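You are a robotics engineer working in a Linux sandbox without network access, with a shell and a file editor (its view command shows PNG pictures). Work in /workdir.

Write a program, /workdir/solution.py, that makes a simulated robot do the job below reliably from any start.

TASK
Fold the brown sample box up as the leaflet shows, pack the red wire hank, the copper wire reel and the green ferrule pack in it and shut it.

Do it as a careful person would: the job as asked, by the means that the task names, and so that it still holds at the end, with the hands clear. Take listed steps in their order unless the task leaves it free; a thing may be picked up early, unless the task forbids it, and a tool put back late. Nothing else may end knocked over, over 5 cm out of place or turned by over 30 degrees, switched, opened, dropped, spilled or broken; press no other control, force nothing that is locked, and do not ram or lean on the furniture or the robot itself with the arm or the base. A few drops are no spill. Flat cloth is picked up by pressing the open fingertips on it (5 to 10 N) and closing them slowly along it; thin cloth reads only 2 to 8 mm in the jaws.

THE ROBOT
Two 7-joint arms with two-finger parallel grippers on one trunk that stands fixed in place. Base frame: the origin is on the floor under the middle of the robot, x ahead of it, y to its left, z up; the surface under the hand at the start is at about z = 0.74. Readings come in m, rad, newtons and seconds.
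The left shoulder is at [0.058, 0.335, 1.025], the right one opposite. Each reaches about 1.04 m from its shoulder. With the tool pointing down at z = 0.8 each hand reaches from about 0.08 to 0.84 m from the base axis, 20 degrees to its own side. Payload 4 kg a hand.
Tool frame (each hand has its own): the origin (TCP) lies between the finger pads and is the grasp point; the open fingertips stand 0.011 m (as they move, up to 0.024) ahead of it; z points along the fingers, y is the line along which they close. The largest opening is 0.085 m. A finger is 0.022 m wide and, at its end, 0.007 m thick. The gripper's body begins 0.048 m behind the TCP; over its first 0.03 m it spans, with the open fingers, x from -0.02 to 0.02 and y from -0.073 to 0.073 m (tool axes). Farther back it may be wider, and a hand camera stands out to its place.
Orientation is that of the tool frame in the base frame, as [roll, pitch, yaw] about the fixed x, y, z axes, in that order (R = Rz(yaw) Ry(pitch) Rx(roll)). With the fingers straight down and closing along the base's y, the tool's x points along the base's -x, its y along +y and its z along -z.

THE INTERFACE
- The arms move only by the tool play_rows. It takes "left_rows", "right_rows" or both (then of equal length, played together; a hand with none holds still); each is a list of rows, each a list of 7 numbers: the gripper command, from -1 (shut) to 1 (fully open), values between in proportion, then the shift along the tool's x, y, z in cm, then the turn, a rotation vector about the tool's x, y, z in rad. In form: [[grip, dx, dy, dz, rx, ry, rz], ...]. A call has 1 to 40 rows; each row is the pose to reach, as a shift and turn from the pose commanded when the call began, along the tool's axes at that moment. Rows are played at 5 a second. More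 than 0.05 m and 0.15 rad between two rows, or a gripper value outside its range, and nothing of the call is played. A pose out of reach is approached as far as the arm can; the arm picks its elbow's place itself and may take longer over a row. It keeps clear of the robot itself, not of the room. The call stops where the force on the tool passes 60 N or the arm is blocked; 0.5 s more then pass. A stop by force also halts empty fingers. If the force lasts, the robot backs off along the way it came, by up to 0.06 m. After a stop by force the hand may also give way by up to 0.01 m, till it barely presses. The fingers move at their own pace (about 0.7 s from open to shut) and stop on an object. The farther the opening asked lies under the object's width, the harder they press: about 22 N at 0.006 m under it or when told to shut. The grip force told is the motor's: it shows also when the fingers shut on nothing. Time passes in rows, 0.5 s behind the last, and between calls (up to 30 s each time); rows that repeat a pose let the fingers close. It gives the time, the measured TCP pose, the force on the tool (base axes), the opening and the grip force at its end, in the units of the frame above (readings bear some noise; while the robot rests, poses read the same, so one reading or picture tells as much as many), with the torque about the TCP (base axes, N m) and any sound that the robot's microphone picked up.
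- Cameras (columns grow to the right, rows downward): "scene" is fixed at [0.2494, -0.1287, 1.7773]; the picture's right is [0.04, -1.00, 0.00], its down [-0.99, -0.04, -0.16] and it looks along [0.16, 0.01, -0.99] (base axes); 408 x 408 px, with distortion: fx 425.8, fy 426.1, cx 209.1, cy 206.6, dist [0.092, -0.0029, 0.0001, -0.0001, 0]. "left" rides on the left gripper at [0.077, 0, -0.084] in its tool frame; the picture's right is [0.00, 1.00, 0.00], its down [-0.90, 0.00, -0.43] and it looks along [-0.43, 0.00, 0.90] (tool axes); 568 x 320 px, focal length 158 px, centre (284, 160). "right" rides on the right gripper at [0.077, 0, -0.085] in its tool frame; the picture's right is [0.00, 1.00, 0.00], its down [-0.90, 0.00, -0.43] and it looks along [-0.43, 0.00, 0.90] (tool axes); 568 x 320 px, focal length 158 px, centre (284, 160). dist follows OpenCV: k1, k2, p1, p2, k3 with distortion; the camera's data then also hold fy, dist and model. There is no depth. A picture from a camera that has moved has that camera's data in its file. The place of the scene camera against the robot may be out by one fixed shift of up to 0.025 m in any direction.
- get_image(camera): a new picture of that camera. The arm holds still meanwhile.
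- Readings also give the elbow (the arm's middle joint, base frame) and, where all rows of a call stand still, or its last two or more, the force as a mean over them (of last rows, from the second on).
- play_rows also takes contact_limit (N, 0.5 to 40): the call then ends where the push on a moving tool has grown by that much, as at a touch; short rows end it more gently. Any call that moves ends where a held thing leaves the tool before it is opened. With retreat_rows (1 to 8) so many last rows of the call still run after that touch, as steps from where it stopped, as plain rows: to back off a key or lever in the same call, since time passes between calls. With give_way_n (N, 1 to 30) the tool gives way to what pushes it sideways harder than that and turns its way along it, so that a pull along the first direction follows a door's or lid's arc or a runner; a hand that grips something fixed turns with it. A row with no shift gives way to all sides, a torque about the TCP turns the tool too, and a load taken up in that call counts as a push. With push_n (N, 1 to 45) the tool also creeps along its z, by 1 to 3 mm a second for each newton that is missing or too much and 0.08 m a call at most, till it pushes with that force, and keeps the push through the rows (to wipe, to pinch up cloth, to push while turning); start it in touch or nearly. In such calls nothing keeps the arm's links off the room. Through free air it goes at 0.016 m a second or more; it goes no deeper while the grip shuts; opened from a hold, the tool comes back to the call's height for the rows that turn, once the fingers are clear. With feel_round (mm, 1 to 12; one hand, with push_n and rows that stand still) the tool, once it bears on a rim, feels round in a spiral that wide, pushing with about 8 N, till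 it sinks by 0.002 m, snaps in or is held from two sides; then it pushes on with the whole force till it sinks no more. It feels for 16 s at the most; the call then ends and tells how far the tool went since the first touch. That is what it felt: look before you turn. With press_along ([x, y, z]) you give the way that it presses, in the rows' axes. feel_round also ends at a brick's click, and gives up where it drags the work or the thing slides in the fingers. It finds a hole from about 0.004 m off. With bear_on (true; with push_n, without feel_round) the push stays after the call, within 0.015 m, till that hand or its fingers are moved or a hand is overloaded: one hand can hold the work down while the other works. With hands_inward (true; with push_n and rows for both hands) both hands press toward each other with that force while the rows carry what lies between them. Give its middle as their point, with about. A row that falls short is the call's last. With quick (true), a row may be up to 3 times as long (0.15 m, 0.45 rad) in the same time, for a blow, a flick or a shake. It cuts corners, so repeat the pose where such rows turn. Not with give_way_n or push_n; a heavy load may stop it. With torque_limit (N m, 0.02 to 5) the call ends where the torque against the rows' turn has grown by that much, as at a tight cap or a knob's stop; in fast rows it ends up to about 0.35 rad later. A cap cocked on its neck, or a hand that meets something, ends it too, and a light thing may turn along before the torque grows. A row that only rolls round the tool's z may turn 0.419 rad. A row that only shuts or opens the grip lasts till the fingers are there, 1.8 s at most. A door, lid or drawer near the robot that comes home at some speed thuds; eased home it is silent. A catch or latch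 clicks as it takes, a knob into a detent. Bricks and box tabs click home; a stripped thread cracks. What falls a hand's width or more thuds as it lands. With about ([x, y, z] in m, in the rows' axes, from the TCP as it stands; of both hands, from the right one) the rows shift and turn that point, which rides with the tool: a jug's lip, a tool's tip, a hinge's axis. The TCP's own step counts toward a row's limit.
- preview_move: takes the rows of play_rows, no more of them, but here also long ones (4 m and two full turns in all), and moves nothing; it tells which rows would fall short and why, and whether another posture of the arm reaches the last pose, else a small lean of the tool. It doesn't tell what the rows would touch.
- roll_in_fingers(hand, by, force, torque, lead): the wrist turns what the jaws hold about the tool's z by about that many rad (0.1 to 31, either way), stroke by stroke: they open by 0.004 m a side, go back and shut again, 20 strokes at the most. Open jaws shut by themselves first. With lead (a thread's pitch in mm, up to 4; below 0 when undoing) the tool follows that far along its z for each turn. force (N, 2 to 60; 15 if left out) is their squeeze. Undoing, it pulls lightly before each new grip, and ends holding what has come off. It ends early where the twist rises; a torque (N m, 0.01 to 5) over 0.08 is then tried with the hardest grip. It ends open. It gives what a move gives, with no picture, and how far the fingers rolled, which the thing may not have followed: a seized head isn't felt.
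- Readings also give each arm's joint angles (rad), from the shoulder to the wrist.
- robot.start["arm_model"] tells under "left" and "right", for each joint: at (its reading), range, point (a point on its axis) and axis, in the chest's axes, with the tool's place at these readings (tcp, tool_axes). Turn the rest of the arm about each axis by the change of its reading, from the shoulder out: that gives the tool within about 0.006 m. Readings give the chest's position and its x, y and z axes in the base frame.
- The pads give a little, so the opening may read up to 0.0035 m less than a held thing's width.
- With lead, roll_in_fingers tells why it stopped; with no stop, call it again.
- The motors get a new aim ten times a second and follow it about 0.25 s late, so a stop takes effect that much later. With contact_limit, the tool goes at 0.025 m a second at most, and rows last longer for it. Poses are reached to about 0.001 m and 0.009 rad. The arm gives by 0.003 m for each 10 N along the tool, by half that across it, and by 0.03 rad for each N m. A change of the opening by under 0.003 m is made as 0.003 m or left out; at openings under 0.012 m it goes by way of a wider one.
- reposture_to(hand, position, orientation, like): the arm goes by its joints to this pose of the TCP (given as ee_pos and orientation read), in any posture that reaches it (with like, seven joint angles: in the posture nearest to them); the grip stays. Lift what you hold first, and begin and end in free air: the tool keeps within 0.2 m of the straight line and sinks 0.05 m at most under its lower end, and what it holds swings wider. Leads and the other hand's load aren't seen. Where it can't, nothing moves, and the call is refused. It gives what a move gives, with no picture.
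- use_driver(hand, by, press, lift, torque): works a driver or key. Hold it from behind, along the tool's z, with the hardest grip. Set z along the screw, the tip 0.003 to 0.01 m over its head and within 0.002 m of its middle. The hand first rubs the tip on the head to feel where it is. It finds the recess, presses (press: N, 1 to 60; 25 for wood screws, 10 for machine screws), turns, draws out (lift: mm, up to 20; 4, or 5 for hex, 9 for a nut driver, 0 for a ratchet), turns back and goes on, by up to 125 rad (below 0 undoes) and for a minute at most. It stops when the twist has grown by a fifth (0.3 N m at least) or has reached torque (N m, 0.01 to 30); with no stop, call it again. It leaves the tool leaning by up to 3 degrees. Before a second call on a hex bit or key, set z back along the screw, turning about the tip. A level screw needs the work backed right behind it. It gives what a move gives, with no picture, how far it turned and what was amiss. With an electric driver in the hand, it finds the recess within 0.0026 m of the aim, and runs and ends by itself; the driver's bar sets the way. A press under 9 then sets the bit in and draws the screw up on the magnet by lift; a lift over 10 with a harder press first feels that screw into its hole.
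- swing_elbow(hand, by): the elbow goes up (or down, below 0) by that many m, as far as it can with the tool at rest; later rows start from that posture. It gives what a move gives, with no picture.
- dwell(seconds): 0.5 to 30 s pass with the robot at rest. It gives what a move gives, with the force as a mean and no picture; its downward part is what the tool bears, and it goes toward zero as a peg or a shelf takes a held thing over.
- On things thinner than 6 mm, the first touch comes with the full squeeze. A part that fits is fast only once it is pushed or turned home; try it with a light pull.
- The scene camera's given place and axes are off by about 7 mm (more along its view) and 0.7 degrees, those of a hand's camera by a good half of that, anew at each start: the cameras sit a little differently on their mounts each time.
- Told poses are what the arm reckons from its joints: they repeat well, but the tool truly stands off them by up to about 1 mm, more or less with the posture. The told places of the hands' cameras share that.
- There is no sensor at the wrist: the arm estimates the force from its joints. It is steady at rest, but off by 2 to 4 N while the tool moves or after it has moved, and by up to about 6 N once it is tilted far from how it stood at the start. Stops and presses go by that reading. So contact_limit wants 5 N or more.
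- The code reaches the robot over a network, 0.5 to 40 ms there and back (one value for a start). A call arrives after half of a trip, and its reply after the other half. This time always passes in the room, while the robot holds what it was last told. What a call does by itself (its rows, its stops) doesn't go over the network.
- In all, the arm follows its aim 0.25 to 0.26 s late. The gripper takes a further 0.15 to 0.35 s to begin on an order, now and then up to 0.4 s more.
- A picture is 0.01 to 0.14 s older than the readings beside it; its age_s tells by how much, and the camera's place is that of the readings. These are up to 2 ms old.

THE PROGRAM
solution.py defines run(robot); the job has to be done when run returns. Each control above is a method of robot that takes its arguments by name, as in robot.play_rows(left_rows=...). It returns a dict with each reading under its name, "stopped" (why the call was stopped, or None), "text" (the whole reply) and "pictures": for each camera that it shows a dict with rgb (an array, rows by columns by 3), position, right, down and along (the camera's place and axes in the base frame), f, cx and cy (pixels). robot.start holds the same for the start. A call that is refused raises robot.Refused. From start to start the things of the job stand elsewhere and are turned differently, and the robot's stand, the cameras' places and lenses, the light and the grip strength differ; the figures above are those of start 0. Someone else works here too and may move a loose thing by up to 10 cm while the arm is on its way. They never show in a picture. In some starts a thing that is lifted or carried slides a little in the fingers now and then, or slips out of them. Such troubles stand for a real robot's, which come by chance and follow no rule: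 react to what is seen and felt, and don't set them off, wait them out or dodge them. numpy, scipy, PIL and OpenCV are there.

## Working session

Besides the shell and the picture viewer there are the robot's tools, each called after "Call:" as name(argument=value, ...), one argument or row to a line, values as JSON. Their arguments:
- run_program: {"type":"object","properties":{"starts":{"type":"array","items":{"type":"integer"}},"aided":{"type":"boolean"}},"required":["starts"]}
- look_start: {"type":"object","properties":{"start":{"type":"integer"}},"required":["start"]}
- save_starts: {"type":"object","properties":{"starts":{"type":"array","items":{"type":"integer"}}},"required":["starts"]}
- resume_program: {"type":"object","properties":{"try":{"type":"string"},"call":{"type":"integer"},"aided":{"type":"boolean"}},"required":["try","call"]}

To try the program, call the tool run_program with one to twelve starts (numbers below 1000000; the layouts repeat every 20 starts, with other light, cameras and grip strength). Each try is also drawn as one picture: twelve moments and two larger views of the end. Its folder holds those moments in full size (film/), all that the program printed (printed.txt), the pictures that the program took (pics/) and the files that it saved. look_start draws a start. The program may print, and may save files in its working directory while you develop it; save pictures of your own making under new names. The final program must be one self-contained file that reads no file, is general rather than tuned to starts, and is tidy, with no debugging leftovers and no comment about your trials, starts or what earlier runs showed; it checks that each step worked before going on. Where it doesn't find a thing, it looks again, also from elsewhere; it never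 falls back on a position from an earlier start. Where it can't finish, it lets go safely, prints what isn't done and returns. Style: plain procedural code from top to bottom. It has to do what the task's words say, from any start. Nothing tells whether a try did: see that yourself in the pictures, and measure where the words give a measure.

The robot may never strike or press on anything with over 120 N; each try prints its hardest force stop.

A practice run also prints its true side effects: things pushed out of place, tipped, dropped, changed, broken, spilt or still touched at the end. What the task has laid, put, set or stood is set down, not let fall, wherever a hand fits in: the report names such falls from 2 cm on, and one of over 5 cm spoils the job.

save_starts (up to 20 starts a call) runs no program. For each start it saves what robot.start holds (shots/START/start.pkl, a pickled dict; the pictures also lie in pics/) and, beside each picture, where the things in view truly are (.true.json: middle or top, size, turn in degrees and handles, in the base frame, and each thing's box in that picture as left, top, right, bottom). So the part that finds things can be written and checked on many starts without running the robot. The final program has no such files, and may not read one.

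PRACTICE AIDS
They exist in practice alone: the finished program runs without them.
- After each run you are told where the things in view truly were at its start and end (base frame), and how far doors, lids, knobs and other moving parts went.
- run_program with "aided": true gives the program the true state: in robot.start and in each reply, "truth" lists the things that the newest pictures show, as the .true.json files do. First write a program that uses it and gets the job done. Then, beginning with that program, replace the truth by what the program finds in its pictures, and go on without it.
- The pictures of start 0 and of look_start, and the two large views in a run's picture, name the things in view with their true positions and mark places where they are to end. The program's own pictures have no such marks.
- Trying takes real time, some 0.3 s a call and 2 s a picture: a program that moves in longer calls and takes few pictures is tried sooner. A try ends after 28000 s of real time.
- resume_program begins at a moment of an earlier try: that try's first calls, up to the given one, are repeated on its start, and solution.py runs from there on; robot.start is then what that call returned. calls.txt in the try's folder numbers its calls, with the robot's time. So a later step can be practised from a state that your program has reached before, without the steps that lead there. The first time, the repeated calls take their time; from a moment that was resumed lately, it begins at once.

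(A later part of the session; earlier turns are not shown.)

```bash
cd /workdir && wc -l src/*.py && cat src/a_head.py src/b_move.py
```

```text
  160 src/a_head.py
  235 src/b_move.py
  310 src/c_see.py
  252 src/d_carry.py
  393 src/e_fold.py
   90 src/f_run.py
 1440 total
"""Fold the sample box, pack the hank, the reel and the ferrule pack in it, and shut it.

Lengths are in mm, angles in degrees and forces in N. The box frame lies on the table under the
middle of the box's floor: u runs across the box, v from the front wall toward the lid, z up.
A pose is (TCP position, tool axes, opening) in the base frame.
"""
import itertools
import re
from types import SimpleNamespace

import cv2
import numpy as np
from scipy import ndimage
from scipy.optimize import least_squares
from scipy.spatial.transform import Rotation

LEFT, RIGHT = "left", "right"
HANDS = (LEFT, RIGHT)
SHOULDER = {LEFT: (58, 335), RIGHT: (58, -335)}
TABLE = 740.0
CARD = 3.0
OPEN = 85.0
CAMERA_OUT = 77.0
TRIES = 5
UP = np.array([0.0, 0.0, 1.0])
FRONT, BACK, FAR = (0, -1), (0, 1), (-1, 0)

HANK, REEL, PACK = "red wire hank", "copper wire reel", "green ferrule pack"
SIZE = {HANK: (103, 39, 18), REEL: (52, 52, 20), PACK: (60, 40, 20)}
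RADIUS = {HANK: 54, REEL: 26, PACK: 36}
BERTH = {HANK: (0, 44), REEL: (36, -19), PACK: (-32, -22)}

CELL = 4.0
MAP_X, MAP_Y = np.arange(100, 950, CELL), np.arange(-800, 700, CELL)

S = SimpleNamespace()


class Trouble(Exception):
    """An attempt went wrong and may be made again."""


class Unfinished(Exception):
    """The job cannot be finished."""


def sin(angle):
    return np.sin(np.radians(angle))


def cos(angle):
    return np.cos(np.radians(angle))


def wrap(angle, middle=0.0, period=360.0):
    return (angle - middle + period / 2) % period - period / 2 + middle


def rotation(vector):
    return cv2.Rodrigues(np.array(vector, float))[0]


def about(axis, angle):
    return rotation(np.radians(angle) * np.array(axis, float))


# ---------------------------------------------------------------- the shape of the box

def mirrored(half):
    return half + [(-u, v) for u, v in half[::-1]]


def blank():
    """The panels of the flat blank: parent, a point on the hinge, outward direction, outline."""
    panels = {
        "floor": (None, (0, 0), BACK, mirrored([(81.5, -88.2), (81.5, 84.9)])),
        "front": ("floor", (0, -88.2), FRONT, mirrored([(83, -141.4), (83, -88.2)])),
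        "top": ("front", (0, -141.4), FRONT, mirrored([(79.5, -148.1), (79.5, -141.4)])),
        "inner": ("top", (0, -148.1), FRONT, mirrored(
            [(26, -199.3), (28, -202.5), (58, -202.5), (60, -199.3), (75.5, -199.3), (78, -148.1)])),
        "back": ("floor", (0, 84.9), BACK, mirrored([(81.5, 84.9), (81.5, 137.8)])),
        "lid": ("back", (0, 137.8), BACK, mirrored([(77, 137.8), (77, 301.1)])),
        "flap": ("lid", (0, 301.1), BACK, mirrored([(72, 301.1), (60, 346.1)])),
    }
    side = [(81.5, -84.9), (134.7, -84.9), (134.7, 81.5), (81.5, 81.5)]
    ear = [(84.2, 0), (133.2, 0), (133.2, 39.8), (123.2, 59.8), (84.2, 59.8)]
    wing = [(77, 143.5), (86, 146), (95, 151.5), (104, 160.5), (113, 174), (122, 192), (122, 276), (77, 293.5)]
    for s in (1, -1):
        panels["side", s] = ("floor", (s * 81.5, 0), (s, 0), [(s * u, v) for u, v in side])
        panels["wing", s] = ("lid", (s * 77, 0), (s, 0), [(s * u, v) for u, v in wing])
        for e, end in ((-1, -84.9), (1, 81.5)):
            panels["ear", s, e] = (("side", s), (0, end), (0, e), [(s * u, end + e * v) for u, v in ear])
    return panels


PANELS = blank()
OUTER_HINGES = {("side", 1), ("side", -1), ("wing", 1), ("wing", -1), "back"}


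def corner_points():
    """Panel numbers and flat places of the corners of both faces of all panels."""
    rows = [(i, *corner, z) for i, panel in enumerate(PANELS.values()) for z in (0, CARD) for corner in panel[3]]
    rows = np.array(rows, float)
    return rows[:, 0].astype(int), rows[:, 1:]


def rim_points(spacing=5):
    """Panel numbers, flat places and directions of points along the edges of all panels."""
    rows = []
    for i, (_, _, _, outline) in enumerate(PANELS.values()):
        for a, b in zip(np.array(outline), np.roll(outline, -1, axis=0)):
            length = np.linalg.norm(b - a)
            count = int(length / spacing)
            for k, z in itertools.product(range(count), (0, CARD)):
                rows.append((i, *(a + (b - a) * (k + 0.5) / count), z, *((b - a) / length), 0))
    rows = np.array(rows)
    return rows[:, 0].astype(int), rows[:, 1:4], rows[:, 4:]


CORNERS, RIM = corner_points(), rim_points()


def folded(box, panel, points):
    """Where points of the flat blank are in the base frame, at the box's place and hinge angles."""
    placed = {None: (about(UP, box["yaw"]), np.array([box["x"], box["y"], TABLE]))}
    for name, (parent, point, out, _) in PANELS.items():
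        axes, shift = placed[parent]
        bend = about((out[1], -out[0], 0), box.get(name, 0))
        hinge = np.array([*point, CARD / 2])
        placed[name] = (axes @ bend, shift + axes @ (hinge - bend @ hinge))
    axes = np.array([placed[name][0] for name in PANELS])[panel]
    shift = np.array([placed[name][1] for name in PANELS])[panel]
    return np.einsum("nij,nj->ni", axes, points) + shift


def silhouette(box, to_pixels, shape):
    """A mask of the box under a mapping from the base frame to (column, row)."""
    mask = np.zeros(shape, np.uint8)
    pixels = np.round(to_pixels(folded(box, *CORNERS)).clip(-9000, 9000)).astype("i4")
    for i in range(len(PANELS)):
        cv2.fillConvexPoly(mask, cv2.convexHull(pixels[CORNERS[0] == i]), 1)
    return mask


def raised(hinge):
    return S.box.get(hinge, 0) > 15


def box_axes():
    return about(UP, S.box["yaw"])


def from_box(point):
    return box_axes() @ np.array(point, float) + [S.box["x"], S.box["y"], TABLE]


def to_box(point):
    return (np.array(point, float) - [S.box["x"], S.box["y"], TABLE]) @ box_axes()


# ---------------------------------------------------------------- moving the hands

DOWNWARD = np.diag([1.0, -1.0, -1.0])
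MIDDLE_YAW = {LEFT: -30.0, RIGHT: 30.0}


def tip_length(opening):
    """How far the fingertips stand ahead of the TCP."""
    return np.sqrt(57.5 ** 2 - (opening / 2 - 5.7) ** 2) - 33


def tool(toward, lean, camera):
    """Axes of a downward tool that leans toward one level direction and has its camera toward another."""
    yaw = np.degrees(np.arctan2(camera[1], camera[0]))
    return about((-toward[1], toward[0], 0), lean) @ about(UP, yaw) @ DOWNWARD


def over_table(x, y, height, yaw, opening):
    """The pose of an upright tool with its fingertips at a height over the table."""
    return np.array([x, y, TABLE + height + tip_length(opening)]), about(UP, yaw) @ DOWNWARD, opening


def at(point, axes, opening=0.0):
    """The pose with the middle of the fingertips at a point of the box frame."""
    axes = box_axes() @ axes
    return from_box(point) - axes[:, 2] * tip_length(opening), axes, opening


def finger_at(point, axes, opening, finger):
    """The pose with the inner edge of one fingertip (+1: the one at the tool's +y) at a point."""
    return at(np.array(point, float) - finger * axes[:, 1] * opening / 2, axes, opening)


def shifted(hand, by):
    position, axes, opening = S.aim[hand]
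    return position + box_axes() @ np.array(by, float), axes, opening


def gripping(hand, opening):
    return (*S.aim[hand][:2], opening)


def width(hand):
    return 1000 * S.reply[hand + "_gripper_width"]


def measured(hand):
    axes = Rotation.from_euler("xyz", S.reply[hand + "_orientation"]).as_matrix()
    return 1000 * np.array(S.reply[hand + "_ee_pos"]), axes, width(hand)


def tip_of(pose):
    return to_box(pose[0] + pose[1][:, 2] * tip_length(pose[2]))


def tip(hand):
    return tip_of(measured(hand))


def force(hand):
    return np.array(S.reply[hand + "_contact_force"]) @ box_axes()


def call(control, **arguments):
    try:
        S.reply = getattr(S.robot, control)(**arguments)
    except S.robot.Refused as refusal:
        raise Trouble(f"{control} was refused: {refusal}")
    for line in S.reply["text"].splitlines():
        if line.startswith("heard"):
            S.clicks += line.count("click")


def wait(seconds):
    call("dwell", seconds=seconds)


def adopt_pose(hand):
    S.aim[hand] = (*measured(hand)[:2], S.aim[hand][2])


def lean_and_yaw(hand, axes):
    """The tool's lean as a rotation vector, and its yaw within the wrist's range."""
    pivot = np.cross(-UP, axes[:, 2])
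    size = np.linalg.norm(pivot)
    lean = pivot * np.arctan2(size, -axes[2, 2]) / max(size, 1e-12)
    x = rotation(-lean) @ axes[:, 0]
    return lean, wrap(np.degrees(np.arctan2(x[1], x[0])), MIDDLE_YAW[hand])


def between(hand, a, b, t):
    (lean_a, yaw_a), (lean_b, yaw_b) = lean_and_yaw(hand, a[1]), lean_and_yaw(hand, b[1])
    axes = rotation(lean_a + (lean_b - lean_a) * t) @ about(UP, yaw_a + (yaw_b - yaw_a) * t) @ DOWNWARD
    return a[0] + (b[0] - a[0]) * t, axes, a[2] + (b[2] - a[2]) * t


def turn_size(hand, a, b):
    """An upper bound, in rad, of the turn from one pose to another."""
    (lean_a, yaw_a), (lean_b, yaw_b) = lean_and_yaw(hand, a[1]), lean_and_yaw(hand, b[1])
    lean, yaw = np.linalg.norm(lean_b - lean_a), abs(np.radians(yaw_b - yaw_a))
    return np.hypot(lean, yaw) + 0.3 * min(lean, yaw)


def row(start, pose):
    shift = (pose[0] - start[0]) @ start[1] / 10
    turn = Rotation.from_matrix(start[1].T @ pose[1]).as_rotvec()
    return [float(value) for value in (np.clip(2 * pose[2] / OPEN - 1, -1, 1), *shift, *turn)]


def subdivide(paths, step):
    """Cut the hands' paths into equally many short pieces."""
    count = max(len(path) for path in paths.values())
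    paths = {hand: [S.aim[hand]] + path + path[-1:] * (count - len(path)) for hand, path in paths.items()}
    pieces = {hand: [] for hand in paths}
    for i in range(count):
        parts = 1
        for hand, path in paths.items():
            distance = np.linalg.norm(path[i + 1][0] - path[i][0])
            parts = max(parts, int(np.ceil(max(distance / step, turn_size(hand, path[i], path[i + 1]) / 0.14))))
        for hand, path in paths.items():
            pieces[hand] += [between(hand, path[i], path[i + 1], (k + 1) / parts) for k in range(parts)]
    return pieces


def move_both(paths, step=40, touch=None, roughly=False):
    """Take the hands through their poses together, at most step mm a row.

    With touch, the move ends where the push grows by that much, and True is returned. With
    roughly, a pose may be out of reach. It goes on where card has only slid out from between open
    fingers. Any other stop raises Trouble.
    """
    pieces = subdivide({hand: path if isinstance(path, list) else [path] for hand, path in paths.items()}, step)
    options = {"contact_limit": touch} if touch else {}
    while all(pieces.values()):
        count = 40
        for hand, poses in pieces.items():
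            turns = np.cumsum([turn_size(hand, a, b) for a, b in zip([S.aim[hand]] + poses, poses)])
            count = min(count, max(1, int((turns < 2.6).sum())))
        rows = {hand + "_rows": [row(S.aim[hand], pose) for pose in poses[:count]] for hand, poses in pieces.items()}
        call("play_rows", **rows, **options)
        unhanded = re.search(r"row (\d+) \((\w+) hand\): the held thing left", S.reply["stopped"] or "")
        if unhanded and S.aim[unhanded[2]][2] > 0:
            rest = {hand: pieces[hand][int(unhanded[1]) - 1:] if hand in pieces else S.aim[hand] for hand in HANDS}
            for hand in HANDS:
                adopt_pose(hand)
            return move_both(rest, step, touch, roughly)
        for hand, poses in pieces.items():
            S.aim[hand], pieces[hand] = poses[count - 1], poses[count:]
        if S.reply["stopped"]:
            for hand in HANDS:
                adopt_pose(hand)
            if touch and "as was asked" in S.reply["text"]:
                return True
            raise Trouble(S.reply["stopped"])
        for hand in pieces:
            if f"{hand} hand out of reach" in S.reply["text"]:
                miss = np.linalg.norm(measured(hand)[0] - S.aim[hand][0])
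                if miss > 2:
                    adopt_pose(hand)
                if miss > 6 and not roughly:
                    raise Trouble(f"the {hand} hand cannot reach")
    return False


def move(hand, path, **options):
    return move_both({hand: path}, **options)


def approach(paths):
    """Move slowly through what should be free air."""
    if move_both(paths, step=10, touch=15):
        raise Trouble("something is in the way of the fingers")


def press(hand, place, axes, push, height=CARD):
    """Set the shut fingers on a surface of that height and bear on it."""
    approach({hand: at((*place, height + 12), axes)})
    unloaded = force(hand)
    lowest_corner = abs(axes[2, 0]) * 11 + abs(axes[2, 1]) * 6.5
    move(hand, at((*place, height + lowest_corner - 1), axes), step=6)
    for share in (0.45, 0.8, 1, 1):
        missing = share * push * UP - (force(hand) - unloaded)
        move(hand, [shifted(hand, -0.5 * missing)] * 2)


def lift(hand, by):
    """Take the load off a hand and raise it."""
    position, axes, _ = measured(hand)
    move(hand, [(position + UP * z, axes, S.aim[hand][2]) for z in (3, by)])
    if np.linalg.norm(measured(hand)[0] - S.aim[hand][0]) > 2.5:
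        adopt_pose(hand)


def rise(height):
    """Raise both hands straight up until their fingertips are at least that high."""
    paths = {hand: shifted(hand, UP * max(0, height - tip_of(S.aim[hand])[2])) for hand in HANDS}
    if min(tip_of(S.aim[hand])[2] for hand in HANDS) < height - 5:
        move_both(paths, roughly=True)


def take_posture():
    """Bring both arms into a posture with the elbows up and the cameras ahead."""
    for hand, y in ((LEFT, 0.2), (RIGHT, -0.27)):
        call("reposture_to", hand=hand, position=[0.42, y, 1.03], orientation=[np.pi, 0, 0],
             like=[0.35, 0.25, 0, 1.7, 0, 1.2, -0.35])
        adopt_pose(hand)


def back_off():
    """Set down or let go of what the hands hold, and draw them back along their fingers."""
    for hand in HANDS:
        try:
            move(hand, [S.aim[hand]] * 3, roughly=True)
            if S.aim[hand][2] == 0 and width(hand) > 10:
                move(hand, shifted(hand, UP * (2 - tip(hand)[2])), step=5, touch=6)
            if S.aim[hand][2] == 0 and width(hand) > 1.5:
                move(hand, [gripping(hand, min(OPEN, width(hand) + 14))] * 3)
            position, axes, opening = S.aim[hand]
            move(hand, (position - 60 * axes[:, 2], axes, opening), step=10, roughly=True)
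            adopt_pose(hand)
        except Trouble as trouble:
            print(f"While drawing back: {trouble}")


def attempt(action, *arguments):
    """Do something; if it goes wrong, say so and draw back. Tell whether it went through."""
    try:
        action(*arguments)
        return True
    except Trouble as trouble:
        print(f"Trying again: {trouble}")
        back_off()
        return False
```

```bash
cd /workdir && cat src/e_fold.py src/f_run.py
```

```text
# ---------------------------------------------------------------- folding

SPRING_BACK = 65
FLAP_LEAN = 5.5


def flap_finger(hinge, out, camera_toward):
    """Poses of an open hand whose outer finger is at r outward of a hinge and z above the table."""
    axes = tool(out, FLAP_LEAN, camera_toward)
    finger = np.sign(axes[:2, 1] @ out)
    return lambda r, z: finger_at((*(hinge + np.multiply(out, r)), z), axes, 60, finger)


def over_spot(holder):
    """The pose in which a holder (hand, spot, axes) waits above the spot where it holds the card down."""
    return at((*holder[1], 100), holder[2])


def pry_up(hand, finger, out, length, holder, pushes=(15, 18, 12, 16)):
    """Raise a flat flap by friction on its edge while the other hand holds the card down."""
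    other, out = holder[0], np.array([*out, 0.0])
    approach({hand: finger(length + 7, 8)})
    move(hand, finger(length + 7, -5), step=2, touch=6)
    table = tip(hand)[2] - 30 * sin(FLAP_LEAN)
    if table > 2.8:
        raise Trouble("the finger came down on something beside the flap")

    def swung(angle, depth):
        r = length - depth
        return finger(r * cos(angle), low * max(0, 1 - angle / 20) + 2 * min(1, angle / 10) + r * sin(angle))

    for push, low in zip(pushes, table - np.array([2.2, 3.5, 5, 3])):
        press(*holder, 33)
        move(hand, finger(length + 2, low))
        move_both({other: [shifted(other, out * k) for k in (2, 4, 5)],
                   hand: [finger(length - 7 * k / 3, low) for k in (1, 2, 3, 3)]})
        depth = np.clip(7 * push / max(force(hand) @ out, 6), 7, push)
        move_both({other: [shifted(other, out * 2)] * 2, hand: [finger(length - depth, low)] * 2})
        move(hand, [swung(angle, depth) for angle in (1.5, 3, 5, 7.5, 10, 13, *range(16, 61, 4))])
        caught = np.linalg.norm(tip(hand) - tip_of(S.aim[hand])) > 3
        if caught:
            move(hand, [swung(angle, depth) for angle in (53, 46, 38, 31, 24)])
        move(hand, [finger(length + 7, 22), finger(length + 7, 3)], step=6)
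        if caught:
            return
        lift(other, 12)
    raise Trouble("the flap's edge slips off the finger")


def crease(name, hand, hinge, out, length, camera_toward, holder, overbend):
    """Bend a flap far over and hold it there, so that it springs back to the angle wanted."""
    finger, angle = flap_finger(hinge, out, camera_toward), S.box.setdefault(name, 0)
    outside = length * cos(angle) + 7
    move(hand, finger(outside, 90))
    if raised(name):
        press(*holder, 25)
        approach({hand: finger(outside + 3, max(3, length * sin(angle) - 16))})
    else:
        pry_up(hand, finger, out, length, holder)

    def behind(angle):
        r, drop = (length - 2, 14) if angle < 86 else (length - 15, 0)
        return finger(r * cos(angle) + 1.5 * sin(angle), 1.5 + r * sin(angle) - 1.5 * cos(angle) - drop)

    move(hand, [behind(a) for a in np.linspace(max(30, angle), overbend, 20)])
    S.box[name] = overbend - SPRING_BACK - 10
    wait(8)
    move(hand, [behind(a) for a in np.linspace(overbend, 70, 9)[1:]] + [finger(0.4 * length, 110)])
    lift(holder[0], 6)


def fold_side(s):
    holder = (LEFT, (0, -35), tool(FRONT, 30, FRONT))
    move(LEFT, over_spot(holder))
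    crease(("side", s), RIGHT, (s * 81.5, 25), (s, 0), 53.2, BACK, holder, 169 - 2 * s)


def fold_ear(s, e):
    """One hand pinches the side wall upright while the other sweeps its ear inward."""
    hand, other, end = (LEFT, RIGHT, -84.9) if e < 0 else (RIGHT, LEFT, 81.5)

    def finger(inward, beyond, z=20):
        return at((s * (81.5 - inward), end + e * beyond, z), tool((0, e), 0, (0, e)))

    def behind(angle):
        return finger(44 * sin(angle) - 1.5 * cos(angle) - 6.5 * np.clip(4 * cos(angle), -1, 1),
                      44 * cos(angle) + 1.5 * sin(angle) + 11 * np.clip(angle / 25, -1, 1))

    def pinch(z, opening):
        return at((s * 81.5, -e * (30 + 0.27 * (z - 28)), z), tool((0, -e), 15, (0, -e)), opening)

    move_both({hand: finger(-48, 14, 85), other: pinch(85, 36)})
    approach({hand: finger(-48, 14), other: pinch(28, 36)})
    move(other, [pinch(28, 0)] * 4)
    if not 1.5 < width(other) < 6 or np.linalg.norm(tip(other) - tip_of(S.aim[other])) > 6:
        raise Trouble("the side wall is not between the fingers")
    move(hand, [behind(angle) for angle in np.linspace(-50, 152, 20)[1:]])
    S.box["ear", s, e] = 92
    wait(8)
    move(hand, [behind(angle) for angle in np.linspace(152, 75, 8)[1:]])
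    move(other, [pinch(28, 36)] * 3)
    move_both({hand: shifted(hand, 80 * UP), other: pinch(100, 36)})


def front_finger(v, z, lean=0):
    """The left hand, shut, with the edge of its fingertips that faces the lid at (0, v, z)."""
    axes = tool(FRONT, lean, FRONT)
    return at((0, v, z) + 11 * axes[:, 0], axes)


def behind_front(r, angle, lean):
    return front_finger(-88.2 - r * cos(angle), 1.5 + r * sin(angle), lean)


def inner_finger(v, z, lean=6):
    """The left hand, shut, with the edge of its fingertips that faces the front wall at (0, v, z)."""
    axes = tool(BACK, lean, FRONT)
    return at((0, v, z) - 11 * axes[:, 0], axes)


def on_inner_wall(angle):
    """The left fingertips on the inner wall, when it is bent by an angle from the upright front wall."""
    v = -88.2 + 6.7 * sin(angle / 2) + 41 * sin(angle) + 1.5 * sin(angle - 90)
    z = 54.7 + 6.7 * cos(angle / 2) + 41 * cos(angle) + 1.5 * cos(angle - 90)
    return inner_finger(v, z, np.interp(angle, (105, 160), (0, 6)))


def raise_front_wall(holder):
    """Get a finger under the inner wall and crease the front wall with it."""
    if sum(S.box.get(hinge, 0) for hinge in ("front", "top", "inner")) < 15:
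        finger = flap_finger((0, -145), FRONT, FAR)
        move_both({RIGHT: over_spot(holder), LEFT: finger(61.3, 90)})
        pry_up(LEFT, finger, FRONT, 54.3, holder, (12, 16, 12, 18))
        move(LEFT, finger(125, 70))
    else:
        move_both({RIGHT: over_spot(holder), LEFT: front_finger(-210, 130, 20)})
        press(*holder, 33)
    move(LEFT, [front_finger(-210, 70, 20)] * 2)
    approach({LEFT: front_finger(-210, 10, 20)})
    S.box.update(front=49, top=3, inner=21)
    swing = ((102, 4.5, 20), (98, 11, 24), (94, 20, 28), (88, 34, 28), (88, 50, 20), (88, 70, 8), (89, 90, 0), (90, 104, 0))
    move(LEFT, [behind_front(*place) for place in swing], step=12)
    wait(5)
    move(LEFT, [behind_front(92, 80, 5), behind_front(100, 50, 20), front_finger(-195, 40, 25)])


def roll_inner_wall(creased):
    """Stand the front wall up against the ears and smooth the inner wall over them, down into the box."""
    move(LEFT, front_finger(-185, 14, 25))
    swing = ((60, 15, 25), (44, 30, 25), (42, 55, 20), (42, 75, 12), (42, 88, 6))
    move(LEFT, [behind_front(*place) for place in swing], step=12)
    if creased:
        corner = [(-89.7, 52), (-86, 57), (-78, 58.5), (-70, 57)]
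    else:
        move(LEFT, [front_finger(-89.7, 60, 2), front_finger(-89, 70)], step=8)
        corner = [(-88.2 + 17 * sin(angle), 55 + 17 * cos(angle)) for angle in (20, 40, 60, 80)]
    unloaded = force(LEFT)[2]
    move(LEFT, [front_finger(*place) for place in corner + [(-70, 55)] * 2], step=3)
    for _ in range(3):
        missing = 14 - (force(LEFT)[2] - unloaded)
        if missing > 2:
            move(LEFT, [shifted(LEFT, -0.5 * missing * UP)] * 2, step=3)
    move(LEFT, [front_finger(-68, 57), front_finger(-55, 57), front_finger(-35, 55), on_inner_wall(115)], step=6)
    move(LEFT, [on_inner_wall(angle) for angle in (120, 130, 140, 150, 158)], step=10)


def push_inner_wall():
    """Push the inner wall's foot to the front wall, while the right hand takes up the push."""
    move(LEFT, [inner_finger(-64, 10), inner_finger(-65, 8)], step=4)
    S.box.update(front=90, top=86, inner=93)
    move(RIGHT, [shifted(RIGHT, -3 * UP)] * 2)
    unloaded, braced = force(LEFT)[1], 0
    for _ in range(10):
        brace = np.clip((max(force(LEFT)[1] - unloaded, 0) + 5) / 1.7 - braced, 0, 4)
        braced += brace
        move_both({LEFT: [shifted(LEFT, (0, -2.5 * k, 0.5 * k)) for k in (1, 2, 2)],
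                   RIGHT: [shifted(RIGHT, (0, brace * k / 2, 0)) for k in (1, 2, 2)]})
        if force(LEFT)[1] - unloaded > 28 or tip(RIGHT)[1] - tip(LEFT)[1] > 110.7:
            break
    end, axes = tip(LEFT), tool(BACK, 6, FRONT)
    move_both({LEFT: at(end + (0, 2, -3), axes), RIGHT: shifted(RIGHT, (0, -braced, 0))}, step=2)
    move(LEFT, [at(end + away, axes) for away in ((0, 15, 0), (0, 20, 20), (0, 20, 65))], step=15)


def seat_tabs():
    """Press on the wall's top, so that the tabs go home in the floor's slots."""
    axes = tool(FRONT, 0, FRONT)
    move(LEFT, at((0, -87, 75), axes), step=15)
    press(LEFT, (0, -87), axes, 25, height=57)
    wait(2)
    lift(LEFT, 60)


def fold_front():
    holder = (RIGHT, (0, 42), tool(BACK, 20, BACK))
    standing, bend = S.box.get("front", 0), S.box.get("top", 0) + S.box.get("inner", 0)
    if standing < 30:
        raise_front_wall(holder)
    else:
        ready = front_finger(-195, 130, 25) if bend < 135 else inner_finger(-35, 110)
        move_both({RIGHT: over_spot(holder), LEFT: ready})
        press(*holder, 33)
        approach({LEFT: front_finger(-195, 40, 25) if bend < 135 else inner_finger(-35, 12)})
    if bend < 135 or standing < 30:
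        S.clicks = 0
        roll_inner_wall(creased=bend > 60)
    push_inner_wall()
    seat_tabs()
    lift(RIGHT, 120)


def on_lid(back, lid, r):
    """The point of the lid's middle line that is r from its hinge."""
    return np.array([0, 84.9 + 52.9 * cos(back) + r * cos(back + lid), 1.5 + 52.9 * sin(back) + r * sin(back + lid)])


def fold_back():
    """Get a finger under the flap and stand the back wall up by the lid."""
    def finger_edge(place, lean):
        axes = tool(BACK, lean, BACK)
        return at(place + 11 * axes[:, 0], axes)

    def under_flap(back, away=0):
        place = on_lid(back, 0, 163.3) + 30 * np.array([0, cos(back + 32), sin(back + 32)]) + (0, away, 0)
        return finger_edge(place, np.interp(back, (0, 15, 45, 90), (28, 38, 30, 0)))

    if not raised("flap"):
        holder, finger = (LEFT, (0, 175), tool(FRONT, 18, FRONT)), flap_finger((0, 301.1), BACK, FAR)
        move_both({LEFT: over_spot(holder), RIGHT: finger(52, 90)})
        pry_up(RIGHT, finger, BACK, 45, holder)
        move_both({LEFT: shifted(LEFT, 90 * UP), RIGHT: finger(115, 70)})
    holder = (LEFT, (0, 0), tool(FRONT, 28, FRONT))
    move_both({LEFT: over_spot(holder), RIGHT: finger_edge((0, 365, 80), 20)})
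    press(*holder, 25)
    approach({RIGHT: finger_edge((0, 358, 10), 20)})
    S.box.update(back=36, lid=0, flap=22)
    move(RIGHT, [finger_edge((0, 337, 10), 20)] + [under_flap(back) for back in range(0, 93, 4)], step=12)
    wait(7)
    move(RIGHT, [under_flap(back) for back in range(84, 29, -6)] + [under_flap(30, 60)])
    lift(LEFT, 120)


def lid_arc(holder):
    """The holder's poses from above the sprung lid down to its spot, with the lid laid on the table."""
    hand, (_, v), axes = holder
    upright, poses = tool(FRONT, 0, axes[:2, 0]), []
    for share in np.linspace(0, 1, 9):
        angle = (S.box["back"] + 15) * (1 - share)
        place = on_lid(angle, 0, v - 137.8) + 9 * np.array([0, -sin(angle), cos(angle)])
        poses.append(between(hand, at(place, upright), at(place, axes), share))
    return poses


def crease_on_lid(name, hand, hinge, out, camera_toward, holder, overbend):
    """Crease a wing or the flap with the lid laid on the table. That tips the box's body up, so set it down again."""
    other, arc = holder[0], lid_arc(holder)
    aside = at((hinge[0], 70 if hand == LEFT else 350, 220), tool(FRONT, 0, camera_toward), 60)
    move_both({other: (arc[0][0] + 80 * UP, *arc[0][1:]), hand: aside})
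    move(other, arc, step=15)
    if attempt(crease, name, hand, hinge, out, 45, camera_toward, holder, overbend):
        move(hand, aside)
        move(other, arc[::-1], step=15)
    rise(220)
    axes = tool(FRONT, 0, FRONT)
    move_both({LEFT: at((0, 30, 220), axes), RIGHT: at((0, 330, 220), tool(BACK, 0, BACK))})
    move(LEFT, [at((0, 84.9 - 85 * cos(angle), 7 + 85 * sin(angle)), axes) for angle in range(50, -1, -10)], step=20)
    wait(1)


def fold_wing(s):
    if s > 0 and S.box["x"] < 460:
        crease_on_lid(("wing", s), LEFT, (77, 213), (1, 0), FRONT, (RIGHT, (0, 276), tool(BACK, 30, BACK)), 167)
    else:
        crease_on_lid(("wing", s), RIGHT, (s * 77, 250), (s, 0), BACK, (LEFT, (0, 170), tool(FRONT, 20, FRONT)), 167)


def fold_flap():
    crease_on_lid("flap", RIGHT, (0, 301.1), BACK, FAR, (LEFT, (0, 175), tool(FRONT, 18, FRONT)), 130)


# ---------------------------------------------------------------- packing and shutting

def pack_next():
    """Put the next thing in its berth. It counts as packed only once it is seen there."""
    name = next(name for name in SIZE if not (packed(name) and in_berth(name)))
    carry(name, *from_box((*BERTH[name], 0))[:2], yaw=S.box["yaw"])
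    if packed(name):
        del S.things[name]


def look_inside():
    """Look into the box from straight above and note what lies in it."""
    picture, = pictures_from({LEFT: at((60, -10, 150), tool(FAR, 0, FAR), OPEN)})
    for name in SIZE:
        place = find_thing(name, picture, near=(S.box["x"], S.box["y"]))
        if place:
            S.things[name] = place


def packed(name):
    """Whether a thing lies in the box, clear of where the lid's wings and flap come down."""
    if name not in S.things:
        return False
    x, y, yaw = S.things[name]
    u, v, _ = to_box((x, y, 0))
    half, turn = np.array(SIZE[name][:2]) / 2, 0 if name == REEL else yaw - S.box["yaw"]
    along_u, along_v = np.abs([[cos(turn), sin(turn)], [sin(turn), cos(turn)]]) @ half
    return abs(u) + along_u < 71 and v - along_v > -60 and v + along_v < 78


def in_berth(name):
    """Whether a thing lies so that it leaves room for the next ones."""
    x, y, yaw = S.things[name]
    askew = name == HANK and abs(wrap(yaw - S.box["yaw"], 0, 180)) > 9
    return np.hypot(*(to_box((x, y, 0))[:2] - BERTH[name])) < 8 and not askew


def behind_lid(back, lid):
    """The right hand's leading finger on the outside of the lid; the hand opens as the lid goes over."""
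    stages = (0, 10, 20, 30, 40, 50)
    r = np.interp(lid, stages, (148, 140, 130, 115, 95, 76))
    lean = np.interp(lid, stages, (45, 42, 40, 40, 40, 40))
    opening = np.interp(lid, stages, (0, 30, 60, OPEN, OPEN, OPEN))
    axes, slope = tool(BACK, lean, FAR), back + lid
    off = 1.5 + 6.5 * max(0, sin(180 - slope - lean))
    place = on_lid(back, lid, r) + off * np.array([0, sin(slope), -cos(slope)])
    return finger_at(place, axes, opening, -np.sign(axes[1, 1]))


def astride(ajar, away=0.0):
    """The right hand with one finger behind the back wall and the other on the lid, which is ajar by an angle."""
    place = np.array([0, 88.5, 44])
    below_lid = 1.5 - (place - on_lid(90, 0, 0)) @ (0, sin(ajar), cos(ajar))
    axes = tool(BACK, ajar + np.degrees(np.arcsin(below_lid / OPEN)), FAR)
    return finger_at(place + (0, away, 0), axes, OPEN, np.sign(axes[1, 1]))


def lid_ajar():
    return 180 - S.box["back"] - S.box["lid"]


def swing_lid_over():
    """Push the lid up and over from behind, while the left hand holds the box by its front wall.

    A lid whose hinge is still stiff is pushed near its far end, which creases that hinge. One whose
    hinge is soft would fold before the back wall stands, so both fingers come in low.
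    """
    holder = tool(FRONT, 40, FRONT)
    if S.box["lid"] < 12:
        under = behind_lid(22, 0)
        start = (under[0] + box_axes() @ (0, 104, 42), *under[1:])
        path = [under] + [behind_lid(back, 0) for back in range(30, 91, 10)]
        path += [behind_lid(90, lid) for lid in (10, 20, 30, 30, 40, 50)]
    else:
        start, path = astride(38, 240), [astride(38, 40)]
    move_both({LEFT: at((0, -77, 130), holder), RIGHT: (start[0] + 150 * UP, *start[1:])})
    move(RIGHT, start)
    press(LEFT, (0, -76.6), holder, 15, height=57)
    move(RIGHT, path, step=20)
    move(RIGHT, [astride(36, 4.5), astride(38)], step=6)
    move(LEFT, [at(tip(LEFT) + 3 * UP, holder), front_finger(-104, 72, 36)], step=15)


def shut_lid():
    """Bring the lid down, tuck its flap in behind the front wall, and press it home."""
    if lid_ajar() > 50:
        swing_lid_over()
    else:
        above = astride(38, 16)
        move_both({LEFT: front_finger(-125, 130, 33), RIGHT: (above[0] + 90 * UP, *above[1:])})
        approach({LEFT: front_finger(-125, 72, 33), RIGHT: [above, astride(38)]})
    approach({LEFT: front_finger(-104, 44, 33)})
    S.box.update(back=88, lid=92, flap=88)
    move(LEFT, front_finger(-90, 44, 33), step=15)
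    move(RIGHT, [astride(ajar) for ajar in (33, 28, 24, 21)], step=6)
    move(LEFT, [front_finger(-108, 50, 28), front_finger(-110, 72, 15)], step=15)
    move(LEFT, [front_finger(v, z, 15) for v, z in ((-95, 70), (-85, 66), (-74, 65))], step=5)
    unloaded = force(RIGHT)[2]
    move(RIGHT, [astride(ajar) for ajar in (16, 12, 9, 7)], step=3)
    move(LEFT, [front_finger(-85, 66, 15), front_finger(-110, 80, 15)], step=6)
    for ajar in (3, 0):
        move(RIGHT, astride(ajar), step=3)
        if force(RIGHT)[2] - unloaded > 12:
            raise Trouble("the lid does not go down freely")
    axes = tool(FRONT, 0, FRONT)
    move(LEFT, [front_finger(-105, 100, 15), at((0, -79, 100), axes)])
    press(LEFT, (0, -79), axes, 12, height=56)
    wait(5)
    lift(RIGHT, 130)
    lift(LEFT, 100)
    wait(3)


# ---------------------------------------------------------------- the job

def achieve(goal, action, hinges, done, most=TRIES):
    """Act and look, until the box shows that the goal is reached."""
    tries = 0
    for _ in range(most + 12):
        try:
            if not prepare():
                tries += 1
                action()
        except Trouble as trouble:
            print(f"Trying again: {trouble}")
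            back_off()
        if not any(attempt(look_at_box, hinges if tries else ()) for _ in range(2)):
            break
        if tries and done():
            return
        if tries == most:
            break
    raise Unfinished(goal)


def stands(hinge, least, most):
    return least <= S.box.get(hinge, 0) <= most


def get_bearings():
    if not any(attempt(take_posture) and attempt(survey) for _ in range(TRIES)):
        raise Unfinished("finding the blank")
    for name in SIZE:
        if name not in S.things:
            attempt(seek_thing, name)
    choose_workplace()


def fold_sides():
    for s in (1, -1):
        hinges = [{("side", s): range(0, 130, 5)}] + [{("ear", s, e): range(-50, 11, 10)} for e in (1, -1)]
        achieve("raising the side walls", lambda: fold_side(s), hinges, lambda: stands(("side", s), 80, 105))


def fold_ears():
    for e, s in itertools.product((1, -1), repeat=2):
        hinges = [{("ear", s, e): range(-50, 100, 10)}]
        achieve("turning the ears in", lambda: fold_ear(s, e), hinges, lambda: stands(("ear", s, e), 70, 120))


def fold_front_wall():
    hinges = [{"front": range(0, 91, 10), "top": (3, 30, 55, 86), "inner": (0, 20, 40, 65, 93)}]
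    achieve("locking the front wall", fold_front, hinges, lambda: stands("front", 82, 98) and S.clicks >= 2)


def fold_back_wall():
    hinges = [{"back": range(0, 70, 5), "lid": (0, 20), "flap": range(0, 61, 20)}]
    achieve("raising the back wall", fold_back, hinges, lambda: stands("back", 27, 95))


def fold_lid():
    for s in (1, -1):
        achieve("creasing the lid's wings", lambda: fold_wing(s), [{("wing", s): range(0, 130, 5)}],
                lambda: stands(("wing", s), 86, 125))
    achieve("creasing the lid's flap", fold_flap, [{"flap": range(0, 120, 5)}], lambda: stands("flap", 60, 110))


def pack_things():
    achieve("packing the three things", pack_next, [], lambda: attempt(look_inside) and all(map(packed, SIZE)), most=12)


def shut_box():
    hinges = [{"back": range(30, 91, 10), "lid": range(0, 101, 10), "flap": (60, 88)}]
    achieve("shutting the lid", shut_lid, hinges, lambda: stands("back", 80, 98) and abs(lid_ajar()) < 6)


def run(robot):
    S.robot, S.reply, S.clicks = robot, robot.start, 0
    S.box = {"x": 0.0, "y": 0.0, "yaw": 0.0}
    S.aim = {hand: (*measured(hand)[:2], OPEN) for hand in HANDS}
    try:
        get_bearings()
        fold_sides()
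        fold_ears()
        fold_front_wall()
        fold_back_wall()
        fold_lid()
        pack_things()
        shut_box()
        print("The box is folded, packed and shut.")
    except Unfinished as goal:
        print(f"Not done: {goal}, and the steps after it.")
        attempt(rise, 200)
```

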